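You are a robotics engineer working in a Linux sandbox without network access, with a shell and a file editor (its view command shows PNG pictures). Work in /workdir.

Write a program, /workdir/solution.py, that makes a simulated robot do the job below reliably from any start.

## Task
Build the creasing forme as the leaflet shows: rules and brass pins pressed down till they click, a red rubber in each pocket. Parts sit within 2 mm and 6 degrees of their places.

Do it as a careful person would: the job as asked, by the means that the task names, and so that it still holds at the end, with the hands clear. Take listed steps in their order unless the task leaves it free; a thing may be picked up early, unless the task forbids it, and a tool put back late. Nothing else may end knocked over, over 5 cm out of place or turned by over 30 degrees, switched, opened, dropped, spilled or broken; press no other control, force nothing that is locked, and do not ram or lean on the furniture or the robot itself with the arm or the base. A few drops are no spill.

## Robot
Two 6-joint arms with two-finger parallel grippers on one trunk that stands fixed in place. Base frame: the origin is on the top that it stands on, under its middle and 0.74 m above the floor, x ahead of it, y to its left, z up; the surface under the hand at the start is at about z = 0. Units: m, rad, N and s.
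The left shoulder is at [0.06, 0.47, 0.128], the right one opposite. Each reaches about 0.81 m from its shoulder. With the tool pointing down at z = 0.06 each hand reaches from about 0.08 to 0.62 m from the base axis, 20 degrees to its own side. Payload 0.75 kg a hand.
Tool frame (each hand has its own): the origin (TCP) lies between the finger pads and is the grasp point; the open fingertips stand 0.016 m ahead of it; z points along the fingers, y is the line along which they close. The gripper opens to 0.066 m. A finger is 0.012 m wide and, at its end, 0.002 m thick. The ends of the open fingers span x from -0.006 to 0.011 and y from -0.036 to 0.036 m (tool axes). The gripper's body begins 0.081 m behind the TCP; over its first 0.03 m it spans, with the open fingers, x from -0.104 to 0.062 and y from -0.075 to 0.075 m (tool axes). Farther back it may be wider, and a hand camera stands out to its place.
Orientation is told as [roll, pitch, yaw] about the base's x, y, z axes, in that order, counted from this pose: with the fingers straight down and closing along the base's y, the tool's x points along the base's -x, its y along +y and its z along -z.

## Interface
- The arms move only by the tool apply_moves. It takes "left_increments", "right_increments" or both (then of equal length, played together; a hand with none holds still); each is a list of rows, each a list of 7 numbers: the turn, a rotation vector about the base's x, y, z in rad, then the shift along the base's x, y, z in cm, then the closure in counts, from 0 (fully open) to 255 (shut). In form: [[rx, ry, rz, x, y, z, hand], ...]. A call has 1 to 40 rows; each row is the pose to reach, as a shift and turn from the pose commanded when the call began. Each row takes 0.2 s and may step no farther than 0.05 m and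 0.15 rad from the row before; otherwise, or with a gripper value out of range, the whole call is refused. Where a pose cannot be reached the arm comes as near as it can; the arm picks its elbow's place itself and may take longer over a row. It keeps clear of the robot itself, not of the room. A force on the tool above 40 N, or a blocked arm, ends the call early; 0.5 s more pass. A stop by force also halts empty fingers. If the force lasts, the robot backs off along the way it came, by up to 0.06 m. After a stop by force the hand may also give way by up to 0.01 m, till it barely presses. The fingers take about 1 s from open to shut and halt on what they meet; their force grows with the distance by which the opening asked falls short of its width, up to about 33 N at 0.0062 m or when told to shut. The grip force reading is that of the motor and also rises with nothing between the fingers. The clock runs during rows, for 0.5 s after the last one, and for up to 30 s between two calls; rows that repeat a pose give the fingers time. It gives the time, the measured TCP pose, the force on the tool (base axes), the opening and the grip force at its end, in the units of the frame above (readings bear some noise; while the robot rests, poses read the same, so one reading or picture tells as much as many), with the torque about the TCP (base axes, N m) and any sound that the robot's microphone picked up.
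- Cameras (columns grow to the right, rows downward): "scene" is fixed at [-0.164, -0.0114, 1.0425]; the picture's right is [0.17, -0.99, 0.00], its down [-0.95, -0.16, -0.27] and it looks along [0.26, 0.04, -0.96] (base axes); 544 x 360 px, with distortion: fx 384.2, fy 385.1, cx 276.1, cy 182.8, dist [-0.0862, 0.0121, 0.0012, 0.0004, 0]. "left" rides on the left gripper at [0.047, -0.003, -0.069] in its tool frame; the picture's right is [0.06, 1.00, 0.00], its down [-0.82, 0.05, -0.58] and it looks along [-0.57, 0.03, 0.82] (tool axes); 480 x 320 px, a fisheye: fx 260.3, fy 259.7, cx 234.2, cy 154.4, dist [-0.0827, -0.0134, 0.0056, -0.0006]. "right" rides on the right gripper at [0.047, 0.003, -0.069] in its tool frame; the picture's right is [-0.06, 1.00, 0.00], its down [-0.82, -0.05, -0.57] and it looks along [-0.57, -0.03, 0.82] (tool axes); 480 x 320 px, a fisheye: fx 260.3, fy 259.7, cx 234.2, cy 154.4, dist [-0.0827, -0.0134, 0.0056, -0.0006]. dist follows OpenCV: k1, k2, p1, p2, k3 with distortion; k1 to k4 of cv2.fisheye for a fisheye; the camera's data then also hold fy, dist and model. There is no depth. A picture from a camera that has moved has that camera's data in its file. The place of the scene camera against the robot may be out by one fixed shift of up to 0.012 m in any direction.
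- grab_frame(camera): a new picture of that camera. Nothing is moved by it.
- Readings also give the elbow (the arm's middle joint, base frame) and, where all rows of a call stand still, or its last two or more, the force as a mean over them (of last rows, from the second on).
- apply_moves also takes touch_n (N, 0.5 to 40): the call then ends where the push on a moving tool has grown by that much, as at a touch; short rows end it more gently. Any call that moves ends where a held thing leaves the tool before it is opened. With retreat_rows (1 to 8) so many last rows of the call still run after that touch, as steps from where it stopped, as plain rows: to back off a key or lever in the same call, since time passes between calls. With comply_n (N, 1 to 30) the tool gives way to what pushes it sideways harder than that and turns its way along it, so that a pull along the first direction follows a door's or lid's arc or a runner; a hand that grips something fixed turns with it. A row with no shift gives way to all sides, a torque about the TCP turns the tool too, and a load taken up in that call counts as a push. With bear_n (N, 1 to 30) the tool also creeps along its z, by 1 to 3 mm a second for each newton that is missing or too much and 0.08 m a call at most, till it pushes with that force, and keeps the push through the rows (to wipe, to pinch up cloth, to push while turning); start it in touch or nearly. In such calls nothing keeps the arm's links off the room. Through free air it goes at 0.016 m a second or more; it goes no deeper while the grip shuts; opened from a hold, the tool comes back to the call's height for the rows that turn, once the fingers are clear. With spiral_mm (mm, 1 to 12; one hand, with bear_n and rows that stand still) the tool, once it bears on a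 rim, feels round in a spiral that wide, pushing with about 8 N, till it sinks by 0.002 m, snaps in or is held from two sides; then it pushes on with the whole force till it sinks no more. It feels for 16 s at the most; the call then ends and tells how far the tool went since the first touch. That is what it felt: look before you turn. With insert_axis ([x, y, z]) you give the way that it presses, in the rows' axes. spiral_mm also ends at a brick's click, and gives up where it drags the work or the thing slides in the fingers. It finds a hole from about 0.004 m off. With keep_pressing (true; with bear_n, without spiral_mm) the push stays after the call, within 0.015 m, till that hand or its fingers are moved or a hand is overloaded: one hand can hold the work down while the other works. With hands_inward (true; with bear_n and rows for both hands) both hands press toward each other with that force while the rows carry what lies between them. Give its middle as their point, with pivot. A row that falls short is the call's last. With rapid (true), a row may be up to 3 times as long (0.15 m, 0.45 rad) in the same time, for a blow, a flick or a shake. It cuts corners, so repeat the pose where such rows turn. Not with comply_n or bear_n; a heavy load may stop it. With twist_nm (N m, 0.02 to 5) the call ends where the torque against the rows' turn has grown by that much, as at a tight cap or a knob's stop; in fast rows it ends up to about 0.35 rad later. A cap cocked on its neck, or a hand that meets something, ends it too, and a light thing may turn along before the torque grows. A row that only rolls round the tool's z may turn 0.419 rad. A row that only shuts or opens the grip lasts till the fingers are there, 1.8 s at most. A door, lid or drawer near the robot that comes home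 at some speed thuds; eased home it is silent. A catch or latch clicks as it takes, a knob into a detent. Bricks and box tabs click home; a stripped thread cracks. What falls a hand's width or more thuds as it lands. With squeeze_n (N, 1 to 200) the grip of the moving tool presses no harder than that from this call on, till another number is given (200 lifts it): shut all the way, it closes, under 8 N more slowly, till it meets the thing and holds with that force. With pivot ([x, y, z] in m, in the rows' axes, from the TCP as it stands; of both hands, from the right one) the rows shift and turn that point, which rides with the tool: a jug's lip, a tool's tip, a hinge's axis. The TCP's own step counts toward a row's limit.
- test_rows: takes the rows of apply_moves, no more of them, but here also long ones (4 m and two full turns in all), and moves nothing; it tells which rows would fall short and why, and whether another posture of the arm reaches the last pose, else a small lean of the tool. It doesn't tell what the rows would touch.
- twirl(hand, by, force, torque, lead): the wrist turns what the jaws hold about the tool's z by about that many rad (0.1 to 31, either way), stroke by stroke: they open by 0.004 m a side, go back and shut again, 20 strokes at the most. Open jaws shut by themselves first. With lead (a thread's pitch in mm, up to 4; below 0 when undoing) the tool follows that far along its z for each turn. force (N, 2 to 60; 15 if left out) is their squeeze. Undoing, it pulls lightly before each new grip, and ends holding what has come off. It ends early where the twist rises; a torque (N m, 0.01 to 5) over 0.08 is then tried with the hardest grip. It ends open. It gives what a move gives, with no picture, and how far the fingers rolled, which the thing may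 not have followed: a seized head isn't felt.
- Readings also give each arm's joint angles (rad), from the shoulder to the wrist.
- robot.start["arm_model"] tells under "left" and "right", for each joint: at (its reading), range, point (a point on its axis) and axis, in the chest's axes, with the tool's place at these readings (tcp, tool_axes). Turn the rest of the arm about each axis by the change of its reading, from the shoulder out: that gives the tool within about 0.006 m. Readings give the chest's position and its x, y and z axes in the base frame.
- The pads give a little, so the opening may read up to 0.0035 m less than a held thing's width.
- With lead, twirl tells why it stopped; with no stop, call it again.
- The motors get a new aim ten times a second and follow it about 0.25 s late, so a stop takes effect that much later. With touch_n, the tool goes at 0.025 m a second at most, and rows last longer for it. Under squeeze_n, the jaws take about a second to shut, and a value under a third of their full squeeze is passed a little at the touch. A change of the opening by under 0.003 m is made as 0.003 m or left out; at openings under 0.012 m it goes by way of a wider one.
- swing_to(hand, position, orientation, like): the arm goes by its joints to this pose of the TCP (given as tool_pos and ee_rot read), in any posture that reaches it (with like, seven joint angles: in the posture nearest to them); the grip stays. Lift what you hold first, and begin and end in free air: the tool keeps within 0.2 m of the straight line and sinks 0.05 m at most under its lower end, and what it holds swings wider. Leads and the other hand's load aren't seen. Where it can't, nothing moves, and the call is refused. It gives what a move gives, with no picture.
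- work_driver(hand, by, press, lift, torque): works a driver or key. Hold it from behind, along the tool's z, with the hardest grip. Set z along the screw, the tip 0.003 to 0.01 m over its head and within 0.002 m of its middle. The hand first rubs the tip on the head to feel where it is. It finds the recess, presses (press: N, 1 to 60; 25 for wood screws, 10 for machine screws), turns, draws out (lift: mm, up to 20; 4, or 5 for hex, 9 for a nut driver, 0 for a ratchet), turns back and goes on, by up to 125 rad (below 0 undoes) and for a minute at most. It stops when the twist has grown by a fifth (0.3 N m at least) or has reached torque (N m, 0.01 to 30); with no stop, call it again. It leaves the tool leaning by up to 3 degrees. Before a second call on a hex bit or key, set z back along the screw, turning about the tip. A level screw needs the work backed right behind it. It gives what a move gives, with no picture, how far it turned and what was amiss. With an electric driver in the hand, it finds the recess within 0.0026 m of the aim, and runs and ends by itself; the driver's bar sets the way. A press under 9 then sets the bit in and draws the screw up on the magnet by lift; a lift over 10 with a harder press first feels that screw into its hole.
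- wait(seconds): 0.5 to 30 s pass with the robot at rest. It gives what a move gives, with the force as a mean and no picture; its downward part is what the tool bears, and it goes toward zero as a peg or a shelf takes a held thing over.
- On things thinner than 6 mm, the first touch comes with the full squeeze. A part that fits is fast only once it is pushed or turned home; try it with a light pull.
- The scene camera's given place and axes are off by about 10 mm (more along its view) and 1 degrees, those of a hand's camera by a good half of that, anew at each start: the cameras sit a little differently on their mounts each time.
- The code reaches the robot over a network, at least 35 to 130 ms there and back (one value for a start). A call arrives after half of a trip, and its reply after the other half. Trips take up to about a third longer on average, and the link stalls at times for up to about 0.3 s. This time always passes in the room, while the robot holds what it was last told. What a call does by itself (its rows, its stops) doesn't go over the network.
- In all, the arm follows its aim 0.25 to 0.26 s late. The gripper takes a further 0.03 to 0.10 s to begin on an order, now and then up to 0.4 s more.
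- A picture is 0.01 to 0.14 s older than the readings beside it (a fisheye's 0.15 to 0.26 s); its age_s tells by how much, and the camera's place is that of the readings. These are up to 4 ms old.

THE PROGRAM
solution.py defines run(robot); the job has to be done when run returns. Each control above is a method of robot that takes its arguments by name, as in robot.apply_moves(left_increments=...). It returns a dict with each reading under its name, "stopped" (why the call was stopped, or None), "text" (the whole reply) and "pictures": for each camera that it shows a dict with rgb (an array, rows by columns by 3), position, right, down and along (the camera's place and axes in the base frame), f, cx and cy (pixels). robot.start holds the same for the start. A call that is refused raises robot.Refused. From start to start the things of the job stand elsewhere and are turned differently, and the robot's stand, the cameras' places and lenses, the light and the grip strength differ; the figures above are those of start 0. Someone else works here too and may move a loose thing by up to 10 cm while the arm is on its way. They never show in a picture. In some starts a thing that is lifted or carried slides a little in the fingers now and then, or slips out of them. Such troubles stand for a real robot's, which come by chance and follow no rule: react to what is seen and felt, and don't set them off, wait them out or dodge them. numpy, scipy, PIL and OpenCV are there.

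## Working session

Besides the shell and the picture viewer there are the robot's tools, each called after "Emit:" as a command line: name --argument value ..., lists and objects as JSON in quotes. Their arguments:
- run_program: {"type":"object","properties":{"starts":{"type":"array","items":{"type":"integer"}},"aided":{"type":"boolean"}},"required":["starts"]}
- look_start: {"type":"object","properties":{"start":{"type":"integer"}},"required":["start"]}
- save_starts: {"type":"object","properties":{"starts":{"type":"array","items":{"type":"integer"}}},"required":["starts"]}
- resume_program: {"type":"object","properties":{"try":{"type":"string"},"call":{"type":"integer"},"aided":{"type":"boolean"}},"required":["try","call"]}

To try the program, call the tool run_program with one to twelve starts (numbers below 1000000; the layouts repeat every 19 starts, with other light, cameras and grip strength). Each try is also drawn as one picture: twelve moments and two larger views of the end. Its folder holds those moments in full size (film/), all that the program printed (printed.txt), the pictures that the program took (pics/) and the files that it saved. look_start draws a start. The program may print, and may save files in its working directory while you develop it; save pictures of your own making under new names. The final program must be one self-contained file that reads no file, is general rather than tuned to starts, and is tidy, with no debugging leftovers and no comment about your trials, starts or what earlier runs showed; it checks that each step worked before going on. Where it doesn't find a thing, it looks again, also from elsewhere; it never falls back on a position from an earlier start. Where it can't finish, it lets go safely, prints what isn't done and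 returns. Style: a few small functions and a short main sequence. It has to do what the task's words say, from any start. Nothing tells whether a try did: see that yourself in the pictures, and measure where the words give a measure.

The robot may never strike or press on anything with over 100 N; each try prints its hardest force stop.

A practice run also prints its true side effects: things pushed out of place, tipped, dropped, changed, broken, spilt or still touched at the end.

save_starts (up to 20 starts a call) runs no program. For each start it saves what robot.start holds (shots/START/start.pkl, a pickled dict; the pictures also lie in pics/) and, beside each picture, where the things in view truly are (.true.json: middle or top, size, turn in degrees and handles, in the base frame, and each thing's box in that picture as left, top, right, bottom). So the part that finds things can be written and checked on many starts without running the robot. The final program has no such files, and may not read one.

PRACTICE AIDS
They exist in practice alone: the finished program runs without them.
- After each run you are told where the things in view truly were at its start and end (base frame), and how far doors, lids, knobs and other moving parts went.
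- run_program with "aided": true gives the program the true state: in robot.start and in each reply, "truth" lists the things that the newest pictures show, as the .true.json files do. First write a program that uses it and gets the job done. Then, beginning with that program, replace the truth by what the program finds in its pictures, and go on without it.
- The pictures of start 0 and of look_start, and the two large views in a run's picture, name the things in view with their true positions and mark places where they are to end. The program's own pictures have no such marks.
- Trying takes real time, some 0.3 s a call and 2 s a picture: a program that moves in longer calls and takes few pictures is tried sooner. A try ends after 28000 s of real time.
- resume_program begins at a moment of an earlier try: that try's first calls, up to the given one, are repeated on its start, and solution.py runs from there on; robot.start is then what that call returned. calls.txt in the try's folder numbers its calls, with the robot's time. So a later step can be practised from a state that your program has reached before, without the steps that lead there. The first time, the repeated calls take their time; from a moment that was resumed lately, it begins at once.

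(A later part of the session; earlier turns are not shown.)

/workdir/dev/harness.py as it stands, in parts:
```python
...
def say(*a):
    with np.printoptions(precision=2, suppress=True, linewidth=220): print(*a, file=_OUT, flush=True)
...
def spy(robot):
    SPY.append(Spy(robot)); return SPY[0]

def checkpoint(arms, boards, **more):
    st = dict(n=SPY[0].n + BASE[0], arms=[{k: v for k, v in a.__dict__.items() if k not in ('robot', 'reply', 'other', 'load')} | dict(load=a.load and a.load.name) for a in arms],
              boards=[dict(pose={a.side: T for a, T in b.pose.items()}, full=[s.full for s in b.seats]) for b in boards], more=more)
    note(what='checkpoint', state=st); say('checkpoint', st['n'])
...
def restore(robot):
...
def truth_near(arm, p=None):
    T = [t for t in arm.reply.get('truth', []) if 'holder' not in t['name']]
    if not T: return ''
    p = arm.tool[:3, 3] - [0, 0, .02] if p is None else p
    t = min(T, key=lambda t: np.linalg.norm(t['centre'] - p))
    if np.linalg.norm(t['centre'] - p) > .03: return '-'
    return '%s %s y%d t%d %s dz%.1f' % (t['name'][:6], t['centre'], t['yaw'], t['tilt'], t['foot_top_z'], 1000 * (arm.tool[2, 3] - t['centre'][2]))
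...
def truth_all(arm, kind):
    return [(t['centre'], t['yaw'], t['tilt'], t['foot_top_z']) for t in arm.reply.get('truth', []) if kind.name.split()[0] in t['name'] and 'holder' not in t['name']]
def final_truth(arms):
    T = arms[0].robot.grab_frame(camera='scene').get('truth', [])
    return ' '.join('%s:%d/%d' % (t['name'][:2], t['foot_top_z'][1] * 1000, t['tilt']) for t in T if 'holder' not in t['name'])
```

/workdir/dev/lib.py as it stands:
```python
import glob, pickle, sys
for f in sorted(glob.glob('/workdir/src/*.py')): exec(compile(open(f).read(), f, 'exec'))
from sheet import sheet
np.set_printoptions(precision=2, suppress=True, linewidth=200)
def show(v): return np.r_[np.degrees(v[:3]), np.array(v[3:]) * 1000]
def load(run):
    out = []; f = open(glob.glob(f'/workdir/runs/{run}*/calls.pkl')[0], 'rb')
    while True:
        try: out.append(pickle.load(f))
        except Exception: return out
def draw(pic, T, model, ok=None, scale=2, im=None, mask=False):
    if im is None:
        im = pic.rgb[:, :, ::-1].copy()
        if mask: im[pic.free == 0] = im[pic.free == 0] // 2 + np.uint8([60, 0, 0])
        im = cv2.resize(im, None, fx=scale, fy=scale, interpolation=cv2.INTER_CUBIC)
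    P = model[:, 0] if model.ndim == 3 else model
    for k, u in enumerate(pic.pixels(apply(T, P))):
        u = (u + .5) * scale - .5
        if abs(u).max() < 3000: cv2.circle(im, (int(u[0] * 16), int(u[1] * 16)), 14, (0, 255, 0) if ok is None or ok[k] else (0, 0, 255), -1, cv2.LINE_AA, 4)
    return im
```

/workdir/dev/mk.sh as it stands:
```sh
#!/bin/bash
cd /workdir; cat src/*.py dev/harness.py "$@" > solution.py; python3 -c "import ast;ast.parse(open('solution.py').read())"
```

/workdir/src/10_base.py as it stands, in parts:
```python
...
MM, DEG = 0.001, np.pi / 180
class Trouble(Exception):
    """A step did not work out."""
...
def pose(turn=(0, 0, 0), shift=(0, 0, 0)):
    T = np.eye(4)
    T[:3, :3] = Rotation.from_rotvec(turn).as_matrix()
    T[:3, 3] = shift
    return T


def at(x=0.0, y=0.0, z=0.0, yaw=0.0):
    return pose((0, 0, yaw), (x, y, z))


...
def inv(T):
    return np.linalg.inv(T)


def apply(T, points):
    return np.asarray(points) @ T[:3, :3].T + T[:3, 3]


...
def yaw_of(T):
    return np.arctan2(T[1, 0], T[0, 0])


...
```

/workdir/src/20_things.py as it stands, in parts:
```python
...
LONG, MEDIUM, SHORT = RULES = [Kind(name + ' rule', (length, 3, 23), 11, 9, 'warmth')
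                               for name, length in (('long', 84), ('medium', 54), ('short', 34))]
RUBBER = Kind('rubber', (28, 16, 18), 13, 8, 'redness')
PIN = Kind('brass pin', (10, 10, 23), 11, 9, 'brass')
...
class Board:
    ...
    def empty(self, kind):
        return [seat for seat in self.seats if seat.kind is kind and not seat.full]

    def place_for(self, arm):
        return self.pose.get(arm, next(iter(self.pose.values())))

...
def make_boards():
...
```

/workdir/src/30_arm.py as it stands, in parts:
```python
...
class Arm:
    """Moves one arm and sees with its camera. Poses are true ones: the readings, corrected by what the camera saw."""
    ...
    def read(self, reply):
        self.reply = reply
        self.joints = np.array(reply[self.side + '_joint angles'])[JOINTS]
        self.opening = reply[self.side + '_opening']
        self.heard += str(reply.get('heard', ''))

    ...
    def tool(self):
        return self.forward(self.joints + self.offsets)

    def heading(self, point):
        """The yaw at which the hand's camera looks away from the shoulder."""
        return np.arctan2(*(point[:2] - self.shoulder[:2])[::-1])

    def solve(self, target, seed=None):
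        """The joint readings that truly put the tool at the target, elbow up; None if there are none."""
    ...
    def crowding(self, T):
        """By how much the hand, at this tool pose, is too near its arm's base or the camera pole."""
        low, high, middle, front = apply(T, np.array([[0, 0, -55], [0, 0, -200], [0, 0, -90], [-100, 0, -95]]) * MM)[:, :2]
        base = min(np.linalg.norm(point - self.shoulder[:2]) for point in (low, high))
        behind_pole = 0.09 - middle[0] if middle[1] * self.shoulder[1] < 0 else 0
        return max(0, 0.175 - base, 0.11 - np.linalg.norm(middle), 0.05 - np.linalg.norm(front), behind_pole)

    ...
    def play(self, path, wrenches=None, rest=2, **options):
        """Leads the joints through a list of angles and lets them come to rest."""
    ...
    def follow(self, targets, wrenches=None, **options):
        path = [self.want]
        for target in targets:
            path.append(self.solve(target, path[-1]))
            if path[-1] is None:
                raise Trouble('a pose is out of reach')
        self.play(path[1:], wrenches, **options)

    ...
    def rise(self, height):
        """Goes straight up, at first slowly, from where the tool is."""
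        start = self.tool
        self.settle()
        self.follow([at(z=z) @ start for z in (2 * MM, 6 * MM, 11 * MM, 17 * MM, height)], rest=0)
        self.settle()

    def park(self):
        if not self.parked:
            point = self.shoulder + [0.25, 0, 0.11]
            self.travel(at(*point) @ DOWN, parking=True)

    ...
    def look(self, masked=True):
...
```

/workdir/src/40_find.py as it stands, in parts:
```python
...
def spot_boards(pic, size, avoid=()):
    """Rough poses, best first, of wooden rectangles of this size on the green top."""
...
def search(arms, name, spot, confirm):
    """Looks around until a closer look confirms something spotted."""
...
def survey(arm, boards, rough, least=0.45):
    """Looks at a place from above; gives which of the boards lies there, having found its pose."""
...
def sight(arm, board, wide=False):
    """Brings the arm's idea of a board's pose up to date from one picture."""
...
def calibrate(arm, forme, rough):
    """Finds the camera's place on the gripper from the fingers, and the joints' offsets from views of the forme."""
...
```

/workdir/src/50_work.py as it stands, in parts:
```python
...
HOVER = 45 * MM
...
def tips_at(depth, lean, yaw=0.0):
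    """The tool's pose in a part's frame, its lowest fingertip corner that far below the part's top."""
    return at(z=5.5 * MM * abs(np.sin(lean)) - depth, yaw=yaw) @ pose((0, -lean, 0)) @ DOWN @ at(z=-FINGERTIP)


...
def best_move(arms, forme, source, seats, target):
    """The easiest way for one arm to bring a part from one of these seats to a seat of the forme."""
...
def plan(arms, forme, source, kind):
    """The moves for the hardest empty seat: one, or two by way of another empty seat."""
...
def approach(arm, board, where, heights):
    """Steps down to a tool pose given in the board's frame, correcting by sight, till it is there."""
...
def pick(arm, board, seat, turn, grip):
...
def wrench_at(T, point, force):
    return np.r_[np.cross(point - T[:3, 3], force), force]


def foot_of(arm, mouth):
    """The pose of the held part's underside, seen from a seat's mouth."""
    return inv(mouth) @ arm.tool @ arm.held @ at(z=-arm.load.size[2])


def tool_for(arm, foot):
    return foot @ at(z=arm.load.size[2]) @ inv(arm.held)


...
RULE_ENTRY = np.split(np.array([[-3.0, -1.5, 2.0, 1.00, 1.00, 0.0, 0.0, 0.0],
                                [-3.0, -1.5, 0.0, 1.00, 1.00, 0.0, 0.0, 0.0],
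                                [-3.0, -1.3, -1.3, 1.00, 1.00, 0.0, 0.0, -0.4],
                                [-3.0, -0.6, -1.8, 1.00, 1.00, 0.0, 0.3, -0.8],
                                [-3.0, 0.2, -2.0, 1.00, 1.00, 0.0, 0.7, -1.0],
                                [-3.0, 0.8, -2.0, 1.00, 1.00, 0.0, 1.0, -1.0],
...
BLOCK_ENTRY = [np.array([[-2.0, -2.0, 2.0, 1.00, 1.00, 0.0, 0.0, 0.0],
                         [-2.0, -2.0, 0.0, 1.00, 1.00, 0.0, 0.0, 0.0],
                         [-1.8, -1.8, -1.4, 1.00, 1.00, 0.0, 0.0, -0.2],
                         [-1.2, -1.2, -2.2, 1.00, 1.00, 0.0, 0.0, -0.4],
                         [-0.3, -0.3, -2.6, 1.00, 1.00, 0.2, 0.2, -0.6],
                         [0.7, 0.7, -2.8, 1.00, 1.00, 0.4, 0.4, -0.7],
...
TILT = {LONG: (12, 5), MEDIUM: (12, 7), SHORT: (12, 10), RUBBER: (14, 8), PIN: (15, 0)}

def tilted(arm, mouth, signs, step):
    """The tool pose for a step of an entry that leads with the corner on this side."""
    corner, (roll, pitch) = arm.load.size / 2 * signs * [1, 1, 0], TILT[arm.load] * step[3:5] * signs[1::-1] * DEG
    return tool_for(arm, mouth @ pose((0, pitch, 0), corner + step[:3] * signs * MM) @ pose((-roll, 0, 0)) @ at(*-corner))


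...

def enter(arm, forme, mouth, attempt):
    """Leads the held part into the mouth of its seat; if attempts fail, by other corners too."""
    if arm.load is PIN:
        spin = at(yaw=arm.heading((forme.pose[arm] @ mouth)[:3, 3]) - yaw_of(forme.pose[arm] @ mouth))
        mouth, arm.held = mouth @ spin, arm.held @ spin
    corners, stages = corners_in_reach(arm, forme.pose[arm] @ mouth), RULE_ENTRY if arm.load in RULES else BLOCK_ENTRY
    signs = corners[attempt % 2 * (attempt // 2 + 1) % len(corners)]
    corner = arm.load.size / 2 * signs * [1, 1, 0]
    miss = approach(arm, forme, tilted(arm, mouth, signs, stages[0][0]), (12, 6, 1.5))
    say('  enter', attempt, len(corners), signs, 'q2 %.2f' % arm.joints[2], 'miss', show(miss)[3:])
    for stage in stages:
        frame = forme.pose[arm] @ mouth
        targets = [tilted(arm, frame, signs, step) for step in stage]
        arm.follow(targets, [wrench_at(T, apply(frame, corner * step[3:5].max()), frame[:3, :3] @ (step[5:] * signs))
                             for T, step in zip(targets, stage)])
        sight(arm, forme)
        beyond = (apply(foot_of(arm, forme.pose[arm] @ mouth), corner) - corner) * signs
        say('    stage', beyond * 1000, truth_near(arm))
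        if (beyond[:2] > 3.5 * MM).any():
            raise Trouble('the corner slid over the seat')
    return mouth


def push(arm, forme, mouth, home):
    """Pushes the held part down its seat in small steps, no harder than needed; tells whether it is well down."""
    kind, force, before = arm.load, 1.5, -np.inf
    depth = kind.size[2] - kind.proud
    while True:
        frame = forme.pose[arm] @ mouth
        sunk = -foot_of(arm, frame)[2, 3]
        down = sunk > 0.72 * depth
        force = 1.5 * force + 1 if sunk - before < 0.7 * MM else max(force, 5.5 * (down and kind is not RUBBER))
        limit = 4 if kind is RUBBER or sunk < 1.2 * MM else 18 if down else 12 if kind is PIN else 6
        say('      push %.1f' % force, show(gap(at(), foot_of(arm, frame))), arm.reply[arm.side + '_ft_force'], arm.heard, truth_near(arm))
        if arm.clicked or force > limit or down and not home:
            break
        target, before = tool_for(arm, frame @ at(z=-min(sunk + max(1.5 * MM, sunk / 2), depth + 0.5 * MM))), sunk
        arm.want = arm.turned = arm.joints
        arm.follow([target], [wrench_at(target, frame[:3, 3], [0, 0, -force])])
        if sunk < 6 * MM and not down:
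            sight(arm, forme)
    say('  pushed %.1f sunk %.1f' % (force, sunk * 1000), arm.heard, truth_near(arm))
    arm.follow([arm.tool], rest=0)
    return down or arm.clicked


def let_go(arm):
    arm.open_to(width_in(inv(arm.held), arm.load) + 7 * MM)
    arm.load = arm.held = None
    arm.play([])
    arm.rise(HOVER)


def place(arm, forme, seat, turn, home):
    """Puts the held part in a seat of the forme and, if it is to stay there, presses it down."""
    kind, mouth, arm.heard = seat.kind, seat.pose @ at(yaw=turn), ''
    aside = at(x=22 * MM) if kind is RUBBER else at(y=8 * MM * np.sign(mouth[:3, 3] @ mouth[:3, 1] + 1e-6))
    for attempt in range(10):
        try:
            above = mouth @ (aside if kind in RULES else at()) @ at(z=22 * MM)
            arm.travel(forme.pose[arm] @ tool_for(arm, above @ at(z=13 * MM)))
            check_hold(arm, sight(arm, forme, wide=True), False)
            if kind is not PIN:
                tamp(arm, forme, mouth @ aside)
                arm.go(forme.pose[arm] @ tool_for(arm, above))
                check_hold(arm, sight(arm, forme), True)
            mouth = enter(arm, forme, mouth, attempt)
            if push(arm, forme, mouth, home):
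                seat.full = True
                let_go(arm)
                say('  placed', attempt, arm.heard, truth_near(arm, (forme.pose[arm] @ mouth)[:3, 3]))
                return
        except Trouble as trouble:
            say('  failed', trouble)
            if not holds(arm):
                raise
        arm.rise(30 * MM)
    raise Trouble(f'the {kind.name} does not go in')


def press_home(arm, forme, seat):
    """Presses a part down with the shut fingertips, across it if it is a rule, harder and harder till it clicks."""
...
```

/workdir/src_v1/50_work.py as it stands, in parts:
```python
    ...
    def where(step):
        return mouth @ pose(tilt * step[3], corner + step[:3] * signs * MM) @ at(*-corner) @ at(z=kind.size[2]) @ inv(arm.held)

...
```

```bash
cd /workdir; python3 - <<'E'
F='src/50_work.py'
s=open(F).read()
a=s.index('def tilted('); b=s.index('def push(')
s=s[:a]+'''def tilted(arm, mouth, way, step):
    """The tool pose for a step of an entry. The columns of way point along, across and up, toward the leading corner."""
    corner = way @ (arm.load.size * [0.5, 0.5, 0])
    roll, pitch = np.cross([0, 0, 1], way.T[1::-1]) * (TILT[arm.load] * step[3:5] * DEG)[:, None]
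    return tool_for(arm, mouth @ pose(pitch, corner + way @ step[:3] * MM) @ pose(roll) @ at(*-corner))


def ways_in(arm, frame):
    """The ways within reach to lead the held part into the mouth at this pose, those toward the shoulder first."""
    if arm.load is PIN:
        ways = [at(yaw=arm.heading(frame[:3, 3]) - yaw_of(frame))[:3, :3] * [0, side, 1] for side in (1, -1)]
    else:
        inward = np.where((arm.shoulder - frame[:3, 3]) @ frame[:3, :2] > 0, 1, -1)
        ways = [np.diag([*inward * signs, 1]) for signs in ((1, 1), (1, -1), (-1, 1), (-1, -1))]
    found = []
    for way in ways:
        T = tilted(arm, frame, way, RULE_ENTRY[0][0])
        joints = arm.solve(at(z=12 * MM) @ T, arm.want)
        if joints is not None and joints[2] > min(0.8, arm.want[2] - 0.1):
            found.append((arm.crowding(T) // (6 * MM), len(found), way))
    if not found:
        raise Trouble(f'the {arm.load.name} cannot be tilted at its seat')
    return [way for _, _, way in sorted(found)]


def enter(arm, forme, mouth, attempt):
    """Leads the held part into the mouth of its seat; at every other attempt, by another corner."""
    ways, stages = ways_in(arm, forme.pose[arm] @ mouth), RULE_ENTRY if arm.load in RULES else BLOCK_ENTRY
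    way = ways[attempt % 2 * (attempt // 2 + 1) % len(ways)]
    corner = way @ (arm.load.size * [0.5, 0.5, 0])
    miss = approach(arm, forme, tilted(arm, mouth, way, stages[0][0]), (12, 6, 1.5))
    say('  enter', attempt, len(ways), np.diag(way)[:2], 'q2 %.2f' % arm.joints[2], 'miss', show(miss)[3:])
    for stage in stages:
        frame = forme.pose[arm] @ mouth
        targets = [tilted(arm, frame, way, step) for step in stage]
        arm.follow(targets, [wrench_at(T, apply(frame, corner * step[3:5].max()), frame[:3, :3] @ way @ step[5:])
                             for T, step in zip(targets, stage)])
        sight(arm, forme)
        beyond = (apply(foot_of(arm, forme.pose[arm] @ mouth), corner) - corner) @ way
        say('    stage', beyond * 1000, truth_near(arm))
        if (beyond[:2] > 3.5 * MM).any():
            raise Trouble('the corner slid over the seat')


'''+s[b:]
s=s.replace("            mouth = enter(arm, forme, mouth, attempt)","            enter(arm, forme, mouth, attempt)")
open(F,'w').write(s)
E
cat > src/60_main.py <<'E'


# ---------------------------------------------------------------- the job

def find_forme(arms, forme):
    def confirm(arm, rough):
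        calibrate(arm, forme, rough)
        calibrate(arm.other, forme, rough)

    search(arms, forme.name, lambda pic: spot_boards(pic, forme.size), confirm)


def find_source(arms, forme, racks, kind):
    """The rack, or the loose rubber, that the next part of this kind comes from."""
    if kind is RUBBER:
        return search(arms, kind.name, spot_rubbers, survey_rubber)
    rack = next(rack for rack in racks if any(seat.kind is kind for seat in rack.seats))

    def confirm(arm, rough):
        if survey(arm, racks, rough) is not rack:
            raise Trouble('that is the other rack')

    if not rack.pose:
        search(arms, rack.name, lambda pic: spot_boards(pic, rack.size, [board for board in [forme] + racks if board.pose]), confirm)
    return rack


def carry(forme, move, home):
    """Brings a part from one seat to another. After a mishap, the arm is left clear and what was tried is noted."""
    arm, kind = move.arm, move.seat.kind
    start = move.source.place_for(arm) @ move.seat.top @ at(yaw=move.turn) @ move.grip
    try:
        pick(arm, move.source, move.seat, move.turn, move.grip)
    except Trouble:
        arm.failed_at.append(start)
        if arm.load:
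            if not move.seat.full:
                lost(arm, kind, move)
            let_go(arm)
        else:
            arm.rise(HOVER)
        if not move.source.fixed:
            move.source.pose.clear()
        raise
    try:
        place(arm, forme, move.target, move.target_turn, home)
    except Trouble:
        lost(arm, kind, move)
        let_go(arm)
        raise


def lost(arm, kind, move):
    z = arm.tool[:3, 3]
    arm.play([], rest=4)
    arm.look()
    say('LOST?', kind.name, arm.opening, z, arm.heard, truth_all(arm, kind))
    if kind is not RUBBER:
        move.target.kind.lost = getattr(kind, 'lost', 0) + 1


def fit_part(arms, forme, racks, kind):
    route = plan(arms, forme, find_source(arms, forme, racks, kind), kind)
    say(kind.name, [(m.arm.side, round(float(m.cost), 1), round(np.degrees(np.arccos(-m.grip[2, 2]))), m.target.pose[:2, 3] * 1000) for m in route], route[0].arm.reply.get('clock'))
    for move in route:
        carry(forme, move, move is route[-1])
    for _ in range(3):
        if kind is not RUBBER and not move.arm.clicked:
            try:
                press_home(move.arm, forme, move.target)
            except Trouble as trouble:
                say('  press failed', trouble)
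                move.arm.rise(HOVER)
            say('  CLICKED' if move.arm.clicked else '  NOT CLICKED')
            if not move.arm.clicked:
                move = best_move(arms, forme, forme, [move.target], move.target)
                carry(forme, move, True)


def run(robot):
    robot = spy(robot)
    if 'STATE' in globals():
        arms, forme, racks = restore(robot)[:3]
    else:
        arms = [Arm(robot, side) for side in ('left', 'right')]
        arms[0].other, arms[1].other = arms[::-1]
        forme, racks = make_boards()
        find_forme(arms, forme)
    for kind in RULES + [RUBBER, PIN]:
        mishaps = 0
        while len(forme.empty(kind)) > getattr(kind, 'lost', 0) and mishaps < 5:
            checkpoint(arms, [forme] + racks)
            try:
                fit_part(arms, forme, racks, kind)
            except Trouble as trouble:
                say('TROUBLE', trouble)
                mishaps += 1
    for arm in arms:
        arm.park()
    say('END', [seat.kind.name for seat in forme.seats if not seat.full], final_truth(arms))
E
dev/mk.sh; python3 - <<'E'
import sys; sys.path.insert(0,'/workdir/dev')
from lib import *
class A: load=LONG; held=inv(tips_at(9*MM,0))
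for s in ((1,1),(1,-1),(-1,1)):
    signs=np.r_[s,1]; step=RULE_ENTRY[1][1]; corner=LONG.size/2*signs*[1,1,0]
    old=tool_for(A, pose((0, signs[0] * 5 * DEG * step[4], 0), corner + step[:3] * signs * MM) @ pose((-signs[1] * 12 * DEG * step[3], 0, 0)) @ at(*-corner))
    print(abs(old-tilted(A,at(),np.diag(signs),step)).max())
E
```

```text
0.0
0.0
0.0
```

Emit:
run_program --starts '[0,1,3,4,5,6,7,9,10,11,13,14]' --aided true

```text
start 0: the program ran to its end; ended at 1028 s after 1009 calls; force stops 0; side effects: none; picture: runs/026_start0/film.png
truly, at the start (base frame, m): ejection rubber middle [0.04, -0.094, 0.009], turned -118.0 degrees; ejection rubber middle [0.039, -0.155, 0.009], turned -115.0 degrees; ejection rubber middle [-0.01, -0.278, 0.009], turned -51.0 degrees; ejection rubber middle [-0.005, -0.334, 0.009], turned -84.0 degrees; long creasing rule middle [0.297, 0.363, 0.022], turned -99.0 degrees; long creasing rule middle [0.292, 0.327, 0.022], turned -99.0 degrees; long creasing rule middle [0.286, 0.291, 0.022], turned -99.0 degrees; long creasing rule middle [0.281, 0.256, 0.022], turned -99.0 degrees; medium creasing rule middle [0.209, -0.238, 0.022], turned -108.0 degrees; medium creasing rule middle [0.243, -0.25, 0.022], turned -108.0 degrees; medium creasing rule middle [0.277, -0.261, 0.022], turned -108.0 degrees; medium creasing rule middle [0.312, -0.272, 0.022], turned -108.0 degrees; short creasing rule middle [0.186, -0.309, 0.022], turned -108.0 degrees; short creasing rule middle [0.22, -0.32, 0.022], turned -108.0 degrees; short creasing rule middle [0.254, -0.331, 0.022], turned -108.0 degrees; short creasing rule middle [0.289, -0.342, 0.022], turned -108.0 degrees
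truly, at the end (base frame, m): ejection rubber middle [0.175, 0.08, 0.021], turned -90.0 degrees; ejection rubber middle [0.175, 0.03, 0.021], turned 90.0 degrees; ejection rubber middle [0.175, -0.02, 0.021], turned -90.0 degrees; ejection rubber middle [0.175, -0.07, 0.021], turned -90.0 degrees; long creasing rule middle [0.175, -0.05, 0.017], turned -90.0 degrees; long creasing rule middle [0.175, 0.01, 0.017], turned -90.0 degrees; long creasing rule middle [0.175, 0.05, 0.017], turned -90.0 degrees; long creasing rule middle [0.175, 0.11, 0.017], turned -90.0 degrees; medium creasing rule middle [0.09, -0.02, 0.017], turned -90.0 degrees; medium creasing rule middle [0.26, 0.08, 0.017], turned -90.0 degrees; medium creasing rule middle [0.222, 0.08, 0.017], turned -90.0 degrees; medium creasing rule middle [0.128, -0.02, 0.017], turned 90.0 degrees; short creasing rule middle [0.128, 0.03, 0.017], turned -90.0 degrees; short creasing rule middle [0.222, 0.03, 0.017], turned -90.0 degrees; short creasing rule middle [0.222, -0.07, 0.017], turned -90.0 degrees; short creasing rule middle [0.128, -0.07, 0.017], turned -90.0 degrees

start 1: the program ran to its end; ended at 1576 s after 1462 calls; force stops 0; side effects: none; picture: runs/026_start1/film.png
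truly, at the start (base frame, m): ejection rubber middle [0.032, -0.115, 0.009], turned -63.0 degrees; ejection rubber middle [0.002, -0.272, 0.009], turned -66.0 degrees; ejection rubber middle [0.073, -0.222, 0.009], turned -53.0 degrees; ejection rubber middle [0.061, -0.329, 0.009], turned -67.0 degrees; long creasing rule middle [0.202, 0.383, 0.022], turned -54.0 degrees; long creasing rule middle [0.223, 0.354, 0.022], turned -54.0 degrees; long creasing rule middle [0.244, 0.325, 0.022], turned -54.0 degrees; long creasing rule middle [0.266, 0.296, 0.022], turned -54.0 degrees; medium creasing rule middle [0.176, -0.31, 0.022], turned -68.0 degrees; medium creasing rule middle [0.209, -0.297, 0.022], turned -68.0 degrees; medium creasing rule middle [0.242, -0.283, 0.022], turned -68.0 degrees; medium creasing rule middle [0.276, -0.27, 0.022], turned -68.0 degrees; short creasing rule middle [0.204, -0.379, 0.022], turned -68.0 degrees; short creasing rule middle [0.237, -0.365, 0.022], turned -68.0 degrees; short creasing rule middle [0.27, -0.352, 0.022], turned -68.0 degrees; short creasing rule middle [0.304, -0.338, 0.022], turned -68.0 degrees
truly, at the end (base frame, m): ejection rubber middle [0.175, 0.08, 0.021], turned -90.0 degrees; ejection rubber middle [0.175, -0.02, 0.021], turned -90.0 degrees; ejection rubber middle [0.175, 0.03, 0.021], turned -91.0 degrees; ejection rubber middle [0.175, -0.07, 0.021], turned -90.0 degrees; long creasing rule middle [0.175, -0.05, 0.017], turned -90.0 degrees; long creasing rule middle [0.175, 0.01, 0.017], turned -90.0 degrees; long creasing rule middle [0.175, 0.05, 0.017], turned -90.0 degrees; long creasing rule middle [0.175, 0.11, 0.017], turned -90.0 degrees; medium creasing rule middle [0.26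, 0.08, 0.017], turned -90.0 degrees; medium creasing rule middle [0.222, 0.08, 0.017], turned -90.0 degrees; medium creasing rule middle [0.128, -0.02, 0.017], turned -90.0 degrees; medium creasing rule middle [0.09, -0.02, 0.017], turned -90.0 degrees; short creasing rule middle [0.222, 0.03, 0.017], turned -90.0 degrees; short creasing rule middle [0.222, -0.07, 0.017], turned -90.0 degrees; short creasing rule middle [0.128, -0.07, 0.017], turned -90.0 degrees; short creasing rule middle [0.128, 0.03, 0.017], turned -90.0 degrees

start 3: the program ran to its end; ended at 965 s after 861 calls; force stops 0; side effects: none; picture: runs/026_start3/film.png
truly, at the start (base frame, m): ejection rubber middle [0.346, 0.154, 0.009], turned 109.0 degrees; ejection rubber middle [0.243, 0.319, 0.009], turned 96.0 degrees; ejection rubber middle [0.293, 0.278, 0.009], turned 122.0 degrees; ejection rubber middle [0.185, 0.473, 0.009], turned 59.0 degrees; long creasing rule middle [0.105, -0.283, 0.022], turned 58.0 degrees; long creasing rule middle [0.125, -0.252, 0.022], turned 58.0 degrees; long creasing rule middle [0.144, -0.222, 0.022], turned 58.0 degrees; long creasing rule middle [0.163, -0.192, 0.022], turned 58.0 degrees; medium creasing rule middle [0.095, 0.236, 0.022], turned 85.0 degrees; medium creasing rule middle [0.059, 0.239, 0.022], turned 85.0 degrees; medium creasing rule middle [0.023, 0.243, 0.022], turned 85.0 degrees; medium creasing rule middle [-0.013, 0.246, 0.022], turned 85.0 degrees; short creasing rule middle [0.101, 0.31, 0.022], turned 85.0 degrees; short creasing rule middle [0.066, 0.313, 0.022], turned 85.0 degrees; short creasing rule middle [0.03, 0.316, 0.022], turned 85.0 degrees; short creasing rule middle [-0.006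, 0.32, 0.022], turned 85.0 degrees
truly, at the end (base frame, m): ejection rubber middle [0.346, 0.154, 0.009], turned 109.0 degrees; ejection rubber middle [0.243, 0.319, 0.009], turned 96.0 degrees; ejection rubber middle [0.293, 0.278, 0.009], turned 122.0 degrees; ejection rubber middle [0.185, 0.473, 0.009], turned 59.0 degrees; long creasing rule middle [0.175, 0.1, 0.017], turned -90.0 degrees; long creasing rule middle [0.175, 0.04, 0.017], turned -90.0 degrees; long creasing rule middle [0.175, 0.0, 0.017], turned -90.0 degrees; long creasing rule middle [0.175, -0.06, 0.017], turned -90.0 degrees; medium creasing rule middle [0.09, -0.03, 0.017], turned 90.0 degrees; medium creasing rule middle [0.222, 0.07, 0.017], turned 90.0 degrees; medium creasing rule middle [0.26, 0.07, 0.017], turned 90.0 degrees; medium creasing rule middle [0.128, -0.03, 0.017], turned 90.0 degrees; short creasing rule middle [0.222, 0.12, 0.017], turned 90.0 degrees; short creasing rule middle [0.128, 0.02, 0.017], turned 90.0 degrees; short creasing rule middle [0.128, 0.12, 0.017], turned -90.0 degrees; brass lay pin middle [0.263, -0.045, 0.018], turned 66.0 degrees

start 4: the program ran to its end; ended at 1073 s after 1026 calls; force stops 0; side effects: none; picture: runs/026_start4/film.png
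truly, at the start (base frame, m): ejection rubber middle [0.033, -0.192, 0.009], turned -88.0 degrees; ejection rubber middle [0.018, -0.126, 0.009], turned -62.0 degrees; ejection rubber middle [-0.014, -0.268, 0.009], turned -74.0 degrees; ejection rubber middle [0.039, -0.286, 0.009], turned -104.0 degrees; long creasing rule middle [0.291, 0.296, 0.022], turned -87.0 degrees; long creasing rule middle [0.293, 0.26, 0.022], turned -87.0 degrees; long creasing rule middle [0.295, 0.224, 0.022], turned -87.0 degrees; long creasing rule middle [0.297, 0.188, 0.022], turned -87.0 degrees; medium creasing rule middle [0.176, -0.223, 0.022], turned -119.0 degrees; medium creasing rule middle [0.207, -0.24, 0.022], turned -119.0 degrees; medium creasing rule middle [0.239, -0.258, 0.022], turned -119.0 degrees; medium creasing rule middle [0.27, -0.275, 0.022], turned -119.0 degrees; short creasing rule middle [0.14, -0.288, 0.022], turned -119.0 degrees; short creasing rule middle [0.171, -0.305, 0.022], turned -119.0 degrees; short creasing rule middle [0.203, -0.322, 0.022], turned -119.0 degrees; short creasing rule middle [0.234, -0.34, 0.022], turned -119.0 degrees
truly, at the end (base frame, m): ejection rubber middle [0.175, 0.03, 0.021], turned 90.0 degrees; ejection rubber middle [0.175, 0.08, 0.021], turned -91.0 degrees; ejection rubber middle [0.175, -0.07, 0.021], turned 90.0 degrees; ejection rubber middle [0.175, -0.02, 0.021], turned 90.0 degrees; long creasing rule middle [0.175, -0.05, 0.017], turned -90.0 degrees; long creasing rule middle [0.175, 0.01, 0.017], turned 90.0 degrees; long creasing rule middle [0.175, 0.11, 0.017], turned 90.0 degrees; long creasing rule middle [0.175, 0.05, 0.017], turned 90.0 degrees; medium creasing rule middle [0.128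, -0.02, 0.017], turned -90.0 degrees; medium creasing rule middle [0.26, 0.08, 0.017], turned -90.0 degrees; medium creasing rule middle [0.09, -0.02, 0.017], turned -90.0 degrees; medium creasing rule middle [0.222, 0.08, 0.017], turned -90.0 degrees; short creasing rule middle [0.222, -0.07, 0.017], turned -90.0 degrees; short creasing rule middle [0.128, -0.07, 0.017], turned -90.0 degrees; brass lay pin middle [0.087, 0.095, 0.017], turned -122.0 degrees; brass lay pin middle [0.193, -0.109, 0.018], turned -107.0 degrees

start 5: the program crashed; ended at 2425 s after 2466 calls; force stops 1, the hardest at 44 N; side effects: none; picture: runs/026_start5/film.png
truly, at the start (base frame, m): ejection rubber middle [0.562, 0.158, 0.009], turned 129.0 degrees; ejection rubber middle [0.562, 0.217, 0.009], turned 102.0 degrees; ejection rubber middle [0.598, 0.274, 0.009], turned 126.0 degrees; ejection rubber middle [0.541, 0.373, 0.009], turned 103.0 degrees; long creasing rule middle [0.36, -0.373, 0.022], turned 72.0 degrees; long creasing rule middle [0.371, -0.338, 0.022], turned 72.0 degrees; long creasing rule middle [0.382, -0.304, 0.022], turned 72.0 degrees; long creasing rule middle [0.393, -0.27, 0.022], turned 72.0 degrees; medium creasing rule middle [0.455, 0.27, 0.022], turned 89.0 degrees; medium creasing rule middle [0.419, 0.27, 0.022], turned 89.0 degrees; medium creasing rule middle [0.383, 0.271, 0.022], turned 89.0 degrees; medium creasing rule middle [0.347, 0.272, 0.022], turned 89.0 degrees; short creasing rule middle [0.457, 0.344, 0.022], turned 89.0 degrees; short creasing rule middle [0.421, 0.344, 0.022], turned 89.0 degrees; short creasing rule middle [0.385, 0.345, 0.022], turned 89.0 degrees; short creasing rule middle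 [0.349, 0.346, 0.022], turned 89.0 degrees
truly, at the end (base frame, m): ejection rubber middle [0.425, -0.08, 0.021], turned 90.0 degrees; ejection rubber middle [0.425, -0.03, 0.021], turned 90.0 degrees; ejection rubber middle [0.425, 0.02, 0.021], turned 91.0 degrees; ejection rubber middle [0.425, 0.07, 0.021], turned 90.0 degrees; long creasing rule middle [0.425, 0.05, 0.017], turned -90.0 degrees; long creasing rule middle [0.425, -0.01, 0.017], turned -90.0 degrees; long creasing rule middle [0.425, -0.05, 0.017], turned 90.0 degrees; long creasing rule middle [0.425, -0.11, 0.017], turned 90.0 degrees; medium creasing rule middle [0.366, -0.082, 0.018], turned 120.0 degrees; medium creasing rule middle [0.33, -0.069, 0.018], turned 74.0 degrees; medium creasing rule middle [0.51, 0.02, 0.017], turned -90.0 degrees; medium creasing rule middle [0.352, -0.077, 0.021], turned 78.0 degrees; short creasing rule middle [0.378, -0.03, 0.017], turned 90.0 degrees; short creasing rule middle [0.378, 0.07, 0.017], turned 90.0 degrees; short creasing rule middle [0.472, 0.07, 0.017], turned 90.0 degrees; short creasing rule middle [0.472, -0.03, 0.017], turned 90.0 degrees
Traceback (most recent call last):
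  File "solution.py", line 1087, in run
    arm.park()
    ~~~~~~~~^^
  File "solution.py", line 475, in park
    self.travel(at(*point) @ DOWN, parking=True)
    ~~~~~~~~~~~^^^^^^^^^^^^^^^^^^^^^^^^^^^^^^^^^
  File "solution.py", line 462, in travel
    self.play(path)
    ~~~~~~~~~^^^^^^
  File "solution.py", line 428, in play
    raise Trouble(self.reply['stopped'] or 'the arm fell short')
<run_path>.Trouble: stopped in row 3 (right hand): the force on the tool passed its limit at 44 N (the readings are from after the stop); the commanded pose is now the measured one

start 6: the program ran to its end; ended at 1448 s after 1347 calls; force stops 0; side effects: none; picture: runs/026_start6/film.png
truly, at the start (base frame, m): ejection rubber middle [0.067, -0.202, 0.009], turned -47.0 degrees; ejection rubber middle [0.097, -0.158, 0.009], turned -113.0 degrees; ejection rubber middle [0.008, -0.242, 0.009], turned -37.0 degrees; ejection rubber middle [0.093, -0.26, 0.009], turned -103.0 degrees; long creasing rule middle [0.222, 0.39, 0.022], turned -76.0 degrees; long creasing rule middle [0.231, 0.355, 0.022], turned -76.0 degrees; long creasing rule middle [0.239, 0.32, 0.022], turned -76.0 degrees; long creasing rule middle [0.248, 0.285, 0.022], turned -76.0 degrees; medium creasing rule middle [0.211, -0.226, 0.022], turned -105.0 degrees; medium creasing rule middle [0.245, -0.235, 0.022], turned -105.0 degrees; medium creasing rule middle [0.28, -0.245, 0.022], turned -105.0 degrees; medium creasing rule middle [0.315, -0.254, 0.022], turned -105.0 degrees; short creasing rule middle [0.191, -0.298, 0.022], turned -105.0 degrees; short creasing rule middle [0.226, -0.307, 0.022], turned -105.0 degrees; short creasing rule middle [0.261, -0.316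, 0.022], turned -105.0 degrees; short creasing rule middle [0.296, -0.326, 0.022], turned -105.0 degrees
truly, at the end (base frame, m): ejection rubber middle [0.175, 0.03, 0.021], turned -90.0 degrees; ejection rubber middle [0.175, 0.08, 0.021], turned -90.0 degrees; ejection rubber middle [0.175, -0.07, 0.021], turned -90.0 degrees; ejection rubber middle [0.175, -0.02, 0.021], turned 90.0 degrees; long creasing rule middle [0.175, -0.05, 0.017], turned -90.0 degrees; long creasing rule middle [0.175, 0.01, 0.017], turned -90.0 degrees; long creasing rule middle [0.175, 0.05, 0.017], turned -90.0 degrees; long creasing rule middle [0.175, 0.11, 0.017], turned -90.0 degrees; medium creasing rule middle [0.09, -0.02, 0.017], turned -90.0 degrees; medium creasing rule middle [0.26, 0.08, 0.017], turned -90.0 degrees; medium creasing rule middle [0.222, 0.08, 0.017], turned -90.0 degrees; medium creasing rule middle [0.128, -0.02, 0.017], turned 90.0 degrees; short creasing rule middle [0.222, -0.07, 0.017], turned -90.0 degrees; short creasing rule middle [0.128, 0.03, 0.017], turned -90.0 degrees; short creasing rule middle [0.222, 0.03, 0.017], turned -90.0 degrees; short creasing rule middle [0.128, -0.07, 0.017], turned -90.0 degrees

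start 7: the program ran to its end; ended at 1703 s after 1624 calls; force stops 3, the hardest at 41 N; side effects: none; picture: runs/026_start7/film.png
truly, at the start (base frame, m): ejection rubber middle [0.068, -0.207, 0.009], turned -115.0 degrees; ejection rubber middle [0.007, -0.247, 0.009], turned -67.0 degrees; ejection rubber middle [0.019, -0.319, 0.009], turned -107.0 degrees; ejection rubber middle [0.136, -0.281, 0.009], turned -110.0 degrees; long creasing rule middle [0.265, 0.387, 0.022], turned -76.0 degrees; long creasing rule middle [0.274, 0.352, 0.022], turned -76.0 degrees; long creasing rule middle [0.282, 0.317, 0.022], turned -76.0 degrees; long creasing rule middle [0.291, 0.282, 0.022], turned -76.0 degrees; medium creasing rule middle [0.196, -0.257, 0.022], turned -88.0 degrees; medium creasing rule middle [0.232, -0.256, 0.022], turned -88.0 degrees; medium creasing rule middle [0.268, -0.254, 0.022], turned -88.0 degrees; medium creasing rule middle [0.304, -0.253, 0.022], turned -88.0 degrees; short creasing rule middle [0.199, -0.331, 0.022], turned -88.0 degrees; short creasing rule middle [0.235, -0.33, 0.022], turned -88.0 degrees; short creasing rule middle [0.271, -0.328, 0.022], turned -88.0 degrees; short creasing rule middle [0.307, -0.327, 0.022], turned -88.0 degrees
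truly, at the end (base frame, m): ejection rubber middle [0.175, 0.03, 0.021], turned 90.0 degrees; ejection rubber middle [0.175, -0.07, 0.021], turned -90.0 degrees; ejection rubber middle [0.175, -0.02, 0.021], turned 90.0 degrees; ejection rubber middle [0.175, 0.08, 0.021], turned -90.0 degrees; long creasing rule middle [0.175, -0.05, 0.017], turned -90.0 degrees; long creasing rule middle [0.175, 0.01, 0.017], turned -90.0 degrees; long creasing rule middle [0.175, 0.05, 0.017], turned -90.0 degrees; long creasing rule middle [0.175, 0.11, 0.017], turned 90.0 degrees; medium creasing rule middle [0.222, 0.08, 0.017], turned -90.0 degrees; medium creasing rule middle [0.09, -0.02, 0.017], turned -90.0 degrees; medium creasing rule middle [0.26, 0.08, 0.017], turned -90.0 degrees; medium creasing rule middle [0.128, -0.021, 0.023], turned 90.0 degrees; short creasing rule middle [0.222, -0.07, 0.017], turned -90.0 degrees; short creasing rule middle [0.128, -0.07, 0.017], turned -90.0 degrees; short creasing rule middle [0.128, 0.03, 0.017], turned -91.0 degrees; short creasing rule middle [0.222, 0.03, 0.017], turned -90.0 degrees

start 9: the program ran to its end; ended at 933 s after 811 calls; force stops 0; side effects: none; picture: runs/026_start9/film.png
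truly, at the start (base frame, m): ejection rubber middle [0.01, -0.209, 0.009], turned -45.0 degrees; ejection rubber middle [0.002, -0.273, 0.009], turned -115.0 degrees; ejection rubber middle [0.082, -0.282, 0.009], turned -68.0 degrees; ejection rubber middle [0.067, -0.353, 0.009], turned -113.0 degrees; long creasing rule middle [0.29, 0.354, 0.022], turned -116.0 degrees; long creasing rule middle [0.275, 0.322, 0.022], turned -116.0 degrees; long creasing rule middle [0.259, 0.289, 0.022], turned -116.0 degrees; long creasing rule middle [0.244, 0.257, 0.022], turned -116.0 degrees; medium creasing rule middle [0.154, -0.224, 0.022], turned -98.0 degrees; medium creasing rule middle [0.19, -0.229, 0.022], turned -98.0 degrees; medium creasing rule middle [0.226, -0.234, 0.022], turned -98.0 degrees; medium creasing rule middle [0.261, -0.239, 0.022], turned -98.0 degrees; short creasing rule middle [0.216, -0.307, 0.022], turned -98.0 degrees; short creasing rule middle [0.251, -0.312, 0.022], turned -98.0 degrees; brass lay pin middle [0.217, 0.379, 0.022], turned -116.0 degrees; brass lay pin middle [0.198, 0.339, 0.022], turned -116.0 degrees
truly, at the end (base frame, m): ejection rubber middle [0.01, -0.209, 0.009], turned -45.0 degrees; ejection rubber middle [0.002, -0.273, 0.009], turned -115.0 degrees; ejection rubber middle [0.175, 0.08, 0.021], turned -90.0 degrees; ejection rubber middle [0.067, -0.353, 0.009], turned -113.0 degrees; long creasing rule middle [0.175, 0.01, 0.017], turned -90.0 degrees; long creasing rule middle [0.175, 0.11, 0.017], turned -90.0 degrees; long creasing rule middle [0.175, 0.05, 0.017], turned -90.0 degrees; long creasing rule middle [0.175, -0.05, 0.017], turned -90.0 degrees; medium creasing rule middle [0.26,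 0.08, 0.017], turned -90.0 degrees; medium creasing rule middle [0.09, -0.02, 0.017], turned -90.0 degrees; medium creasing rule middle [0.222, 0.08, 0.017], turned -90.0 degrees; short creasing rule middle [0.128, -0.07, 0.017], turned -90.0 degrees; short creasing rule middle [0.222, -0.07, 0.017], turned -90.0 degrees; brass lay pin middle [0.087, 0.095, 0.017], turned -171.0 degrees; brass lay pin middle [0.087, -0.09, 0.017], turned -119.0 degrees; brass lay pin middle [0.193, -0.109, 0.018], turned -58.0 degrees

start 10: the program ran to its end; ended at 1465 s after 1408 calls; force stops 0; side effects: none; picture: runs/026_start10/film.png
truly, at the start (base frame, m): ejection rubber middle [0.142, -0.185, 0.009], turned -132.0 degrees; ejection rubber middle [0.122, -0.261, 0.009], turned -100.0 degrees; long creasing rule middle [0.218, 0.372, 0.022], turned -72.0 degrees; long creasing rule middle [0.229, 0.338, 0.022], turned -72.0 degrees; long creasing rule middle [0.24, 0.303, 0.022], turned -72.0 degrees; long creasing rule middle [0.251, 0.269, 0.022], turned -72.0 degrees; medium creasing rule middle [0.243, -0.26, 0.022], turned -100.0 degrees; medium creasing rule middle [0.279, -0.266, 0.022], turned -100.0 degrees; medium creasing rule middle [0.314, -0.272, 0.022], turned -100.0 degrees; medium creasing rule middle [0.35, -0.278, 0.022], turned -100.0 degrees; short creasing rule middle [0.231, -0.332, 0.022], turned -100.0 degrees; short creasing rule middle [0.266, -0.339, 0.022], turned -100.0 degrees; short creasing rule middle [0.302, -0.345, 0.022], turned -100.0 degrees; short creasing rule middle [0.337, -0.351, 0.022], turned -100.0 degrees; brass lay pin middle [0.148, 0.34, 0.022], turned -72.0 degrees; brass lay pin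 middle [0.161, 0.297, 0.022], turned -72.0 degrees
truly, at the end (base frame, m): ejection rubber middle [0.175, 0.08, 0.021], turned -90.0 degrees; ejection rubber middle [0.175, 0.03, 0.021], turned 90.0 degrees; ejection rubber middle [0.175, -0.07, 0.021], turned -90.0 degrees; ejection rubber middle [0.175, -0.02, 0.021], turned -90.0 degrees; long creasing rule middle [0.175, -0.05, 0.017], turned -90.0 degrees; long creasing rule middle [0.175, 0.01, 0.017], turned -90.0 degrees; long creasing rule middle [0.175, 0.05, 0.017], turned -90.0 degrees; long creasing rule middle [0.175, 0.11, 0.017], turned -90.0 degrees; medium creasing rule middle [0.26, 0.08, 0.017], turned -90.0 degrees; medium creasing rule middle [0.222, 0.08, 0.017], turned -90.0 degrees; short creasing rule middle [0.128, 0.03, 0.017], turned -90.0 degrees; short creasing rule middle [0.222, -0.07, 0.017], turned -90.0 degrees; short creasing rule middle [0.222, 0.03, 0.017], turned -90.0 degrees; brass lay pin middle [0.087, 0.095, 0.017], turned -63.0 degrees; brass lay pin middle [0.193, -0.109, 0.017], turned -11.0 degrees; short rule holder middle [0.288, -0.3, 0.009], turned -100.0 degrees

start 11: the program ran to its end; ended at 1592 s after 1541 calls; force stops 1, the hardest at 40 N; side effects: none; picture: runs/026_start11/film.png
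truly, at the start (base frame, m): ejection rubber middle [0.101, -0.204, 0.009], turned -60.0 degrees; ejection rubber middle [0.159, -0.235, 0.009], turned -128.0 degrees; ejection rubber middle [0.135, -0.281, 0.009], turned -47.0 degrees; ejection rubber middle [0.075, -0.255, 0.009], turned -57.0 degrees; long creasing rule middle [0.249, 0.337, 0.022], turned -50.0 degrees; long creasing rule middle [0.272, 0.31, 0.022], turned -50.0 degrees; long creasing rule middle [0.295, 0.282, 0.022], turned -50.0 degrees; long creasing rule middle [0.318, 0.255, 0.022], turned -50.0 degrees; medium creasing rule middle [0.24, -0.216, 0.022], turned -92.0 degrees; medium creasing rule middle [0.276, -0.217, 0.022], turned -92.0 degrees; medium creasing rule middle [0.312, -0.218, 0.022], turned -92.0 degrees; medium creasing rule middle [0.348, -0.219, 0.022], turned -92.0 degrees; short creasing rule middle [0.237, -0.289, 0.022], turned -92.0 degrees; short creasing rule middle [0.273, -0.291, 0.022], turned -92.0 degrees; short creasing rule middle [0.309, -0.292, 0.022], turned -92.0 degrees; short creasing rule middle [0.345, -0.293, 0.022], turned -92.0 degrees
truly, at the end (base frame, m): ejection rubber middle [0.175, -0.02, 0.021], turned -90.0 degrees; ejection rubber middle [0.175, 0.08, 0.021], turned -89.0 degrees; ejection rubber middle [0.175, 0.03, 0.021], turned -90.0 degrees; ejection rubber middle [0.175, -0.07, 0.021], turned -90.0 degrees; long creasing rule middle [0.175, -0.05, 0.017], turned -90.0 degrees; long creasing rule middle [0.175, 0.01, 0.017], turned -90.0 degrees; long creasing rule middle [0.175, 0.05, 0.017], turned -90.0 degrees; long creasing rule middle [0.175, 0.11, 0.017], turned 90.0 degrees; medium creasing rule middle [0.245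, 0.077, 0.018], turned -87.0 degrees; medium creasing rule middle [0.26, 0.08, 0.017], turned -90.0 degrees; medium creasing rule middle [0.222, 0.08, 0.017], turned -90.0 degrees; medium creasing rule middle [0.09, -0.02, 0.017], turned -90.0 degrees; short creasing rule middle [0.222, 0.03, 0.017], turned -90.0 degrees; short creasing rule middle [0.222, -0.07, 0.017], turned -90.0 degrees; short creasing rule middle [0.128, 0.03, 0.017], turned 90.0 degrees; short creasing rule middle [0.128, -0.07, 0.017], turned 90.0 degrees

start 13: the program ran to its end; ended at 1095 s after 1063 calls; force stops 0; side effects: none; picture: runs/026_start13/film.png
truly, at the start (base frame, m): ejection rubber middle [0.317, 0.09, 0.009], turned 63.0 degrees; ejection rubber middle [0.257, 0.16, 0.009], turned 99.0 degrees; ejection rubber middle [0.345, 0.254, 0.009], turned 75.0 degrees; ejection rubber middle [0.274, 0.218, 0.009], turned 123.0 degrees; long creasing rule middle [0.199, -0.356, 0.022], turned 59.0 degrees; long creasing rule middle [0.218, -0.325, 0.022], turned 59.0 degrees; long creasing rule middle [0.236, -0.294, 0.022], turned 59.0 degrees; long creasing rule middle [0.255, -0.263, 0.022], turned 59.0 degrees; medium creasing rule middle [0.16, 0.164, 0.022], turned 97.0 degrees; medium creasing rule middle [0.124, 0.16, 0.022], turned 97.0 degrees; medium creasing rule middle [0.088, 0.156, 0.022], turned 97.0 degrees; medium creasing rule middle [0.053, 0.151, 0.022], turned 97.0 degrees; short creasing rule middle [0.151, 0.238, 0.022], turned 97.0 degrees; short creasing rule middle [0.115, 0.234, 0.022], turned 97.0 degrees; short creasing rule middle [0.079, 0.229, 0.022], turned 97.0 degrees; short creasing rule middle [0.044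, 0.225, 0.022], turned 97.0 degrees
truly, at the end (base frame, m): ejection rubber middle [0.175, 0.02, 0.021], turned 90.0 degrees; ejection rubber middle [0.175, -0.03, 0.021], turned 90.0 degrees; ejection rubber middle [0.175, -0.08, 0.021], turned 90.0 degrees; ejection rubber middle [0.175, -0.13, 0.021], turned 90.0 degrees; long creasing rule middle [0.175, 0.0, 0.017], turned 90.0 degrees; long creasing rule middle [0.214, -0.327, 0.022], turned 58.0 degrees; long creasing rule middle [0.175, -0.06, 0.017], turned 90.0 degrees; long creasing rule middle [0.175, -0.1, 0.017], turned 90.0 degrees; medium creasing rule middle [0.26, -0.03, 0.017], turned 90.0 degrees; medium creasing rule middle [0.128, -0.13, 0.017], turned 90.0 degrees; short creasing rule middle [0.128, 0.02, 0.017], turned 89.0 degrees; short creasing rule middle [0.128, -0.08, 0.017], turned 90.0 degrees; short creasing rule middle [0.222, -0.08, 0.017], turned 90.0 degrees; short creasing rule middle [0.222, 0.02, 0.017], turned 90.0 degrees; brass lay pin middle [0.263, -0.145, 0.017], turned 89.0 degrees; long rule holder middle [0.242, -0.323, 0.009], turned 59.0 degrees

start 14: the program ran to its end; ended at 1407 s after 1498 calls; force stops 0; side effects: none; picture: runs/026_start14/film.png
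truly, at the start (base frame, m): ejection rubber middle [0.335, 0.089, 0.009], turned 85.0 degrees; ejection rubber middle [0.34, 0.205, 0.009], turned 66.0 degrees; ejection rubber middle [0.356, 0.281, 0.009], turned 132.0 degrees; ejection rubber middle [0.283, 0.215, 0.009], turned 59.0 degrees; long creasing rule middle [0.256, -0.403, 0.022], turned 87.0 degrees; long creasing rule middle [0.258, -0.367, 0.022], turned 87.0 degrees; long creasing rule middle [0.26, -0.331, 0.022], turned 87.0 degrees; long creasing rule middle [0.262, -0.295, 0.022], turned 87.0 degrees; medium creasing rule middle [0.185, 0.166, 0.022], turned 69.0 degrees; medium creasing rule middle [0.151, 0.179, 0.022], turned 69.0 degrees; medium creasing rule middle [0.117, 0.192, 0.022], turned 69.0 degrees; medium creasing rule middle [0.084, 0.204, 0.022], turned 69.0 degrees; short creasing rule middle [0.211, 0.236, 0.022], turned 69.0 degrees; short creasing rule middle [0.177, 0.248, 0.022], turned 69.0 degrees; short creasing rule middle [0.143, 0.261, 0.022], turned 69.0 degrees; short creasing rule middle [0.11, 0.274, 0.022], turned 69.0 degrees
truly, at the end (base frame, m): ejection rubber middle [0.175, 0.02, 0.021], turned 90.0 degrees; ejection rubber middle [0.175, -0.03, 0.021], turned 90.0 degrees; ejection rubber middle [0.175, -0.13, 0.021], turned 90.0 degrees; ejection rubber middle [0.175, -0.08, 0.021], turned 90.0 degrees; long creasing rule middle [0.175, 0.0, 0.017], turned 90.0 degrees; long creasing rule middle [0.175, -0.06, 0.017], turned 90.0 degrees; long creasing rule middle [0.175, -0.1, 0.017], turned 90.0 degrees; long creasing rule middle [0.175, -0.16, 0.017], turned 90.0 degrees; medium creasing rule middle [0.26, -0.03, 0.017], turned 90.0 degrees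; medium creasing rule middle [0.083, -0.13, 0.025], turned 90.0 degrees; medium creasing rule middle [0.09, -0.13, 0.017], turned 90.0 degrees; medium creasing rule middle [0.128, -0.13, 0.017], turned 90.0 degrees; short creasing rule middle [0.222, 0.02, 0.017], turned 90.0 degrees; short creasing rule middle [0.128, -0.08, 0.017], turned 90.0 degrees; short creasing rule middle [0.222, -0.08, 0.017], turned 90.0 degrees; short creasing rule middle [0.128, 0.02, 0.017], turned 90.0 degrees
```

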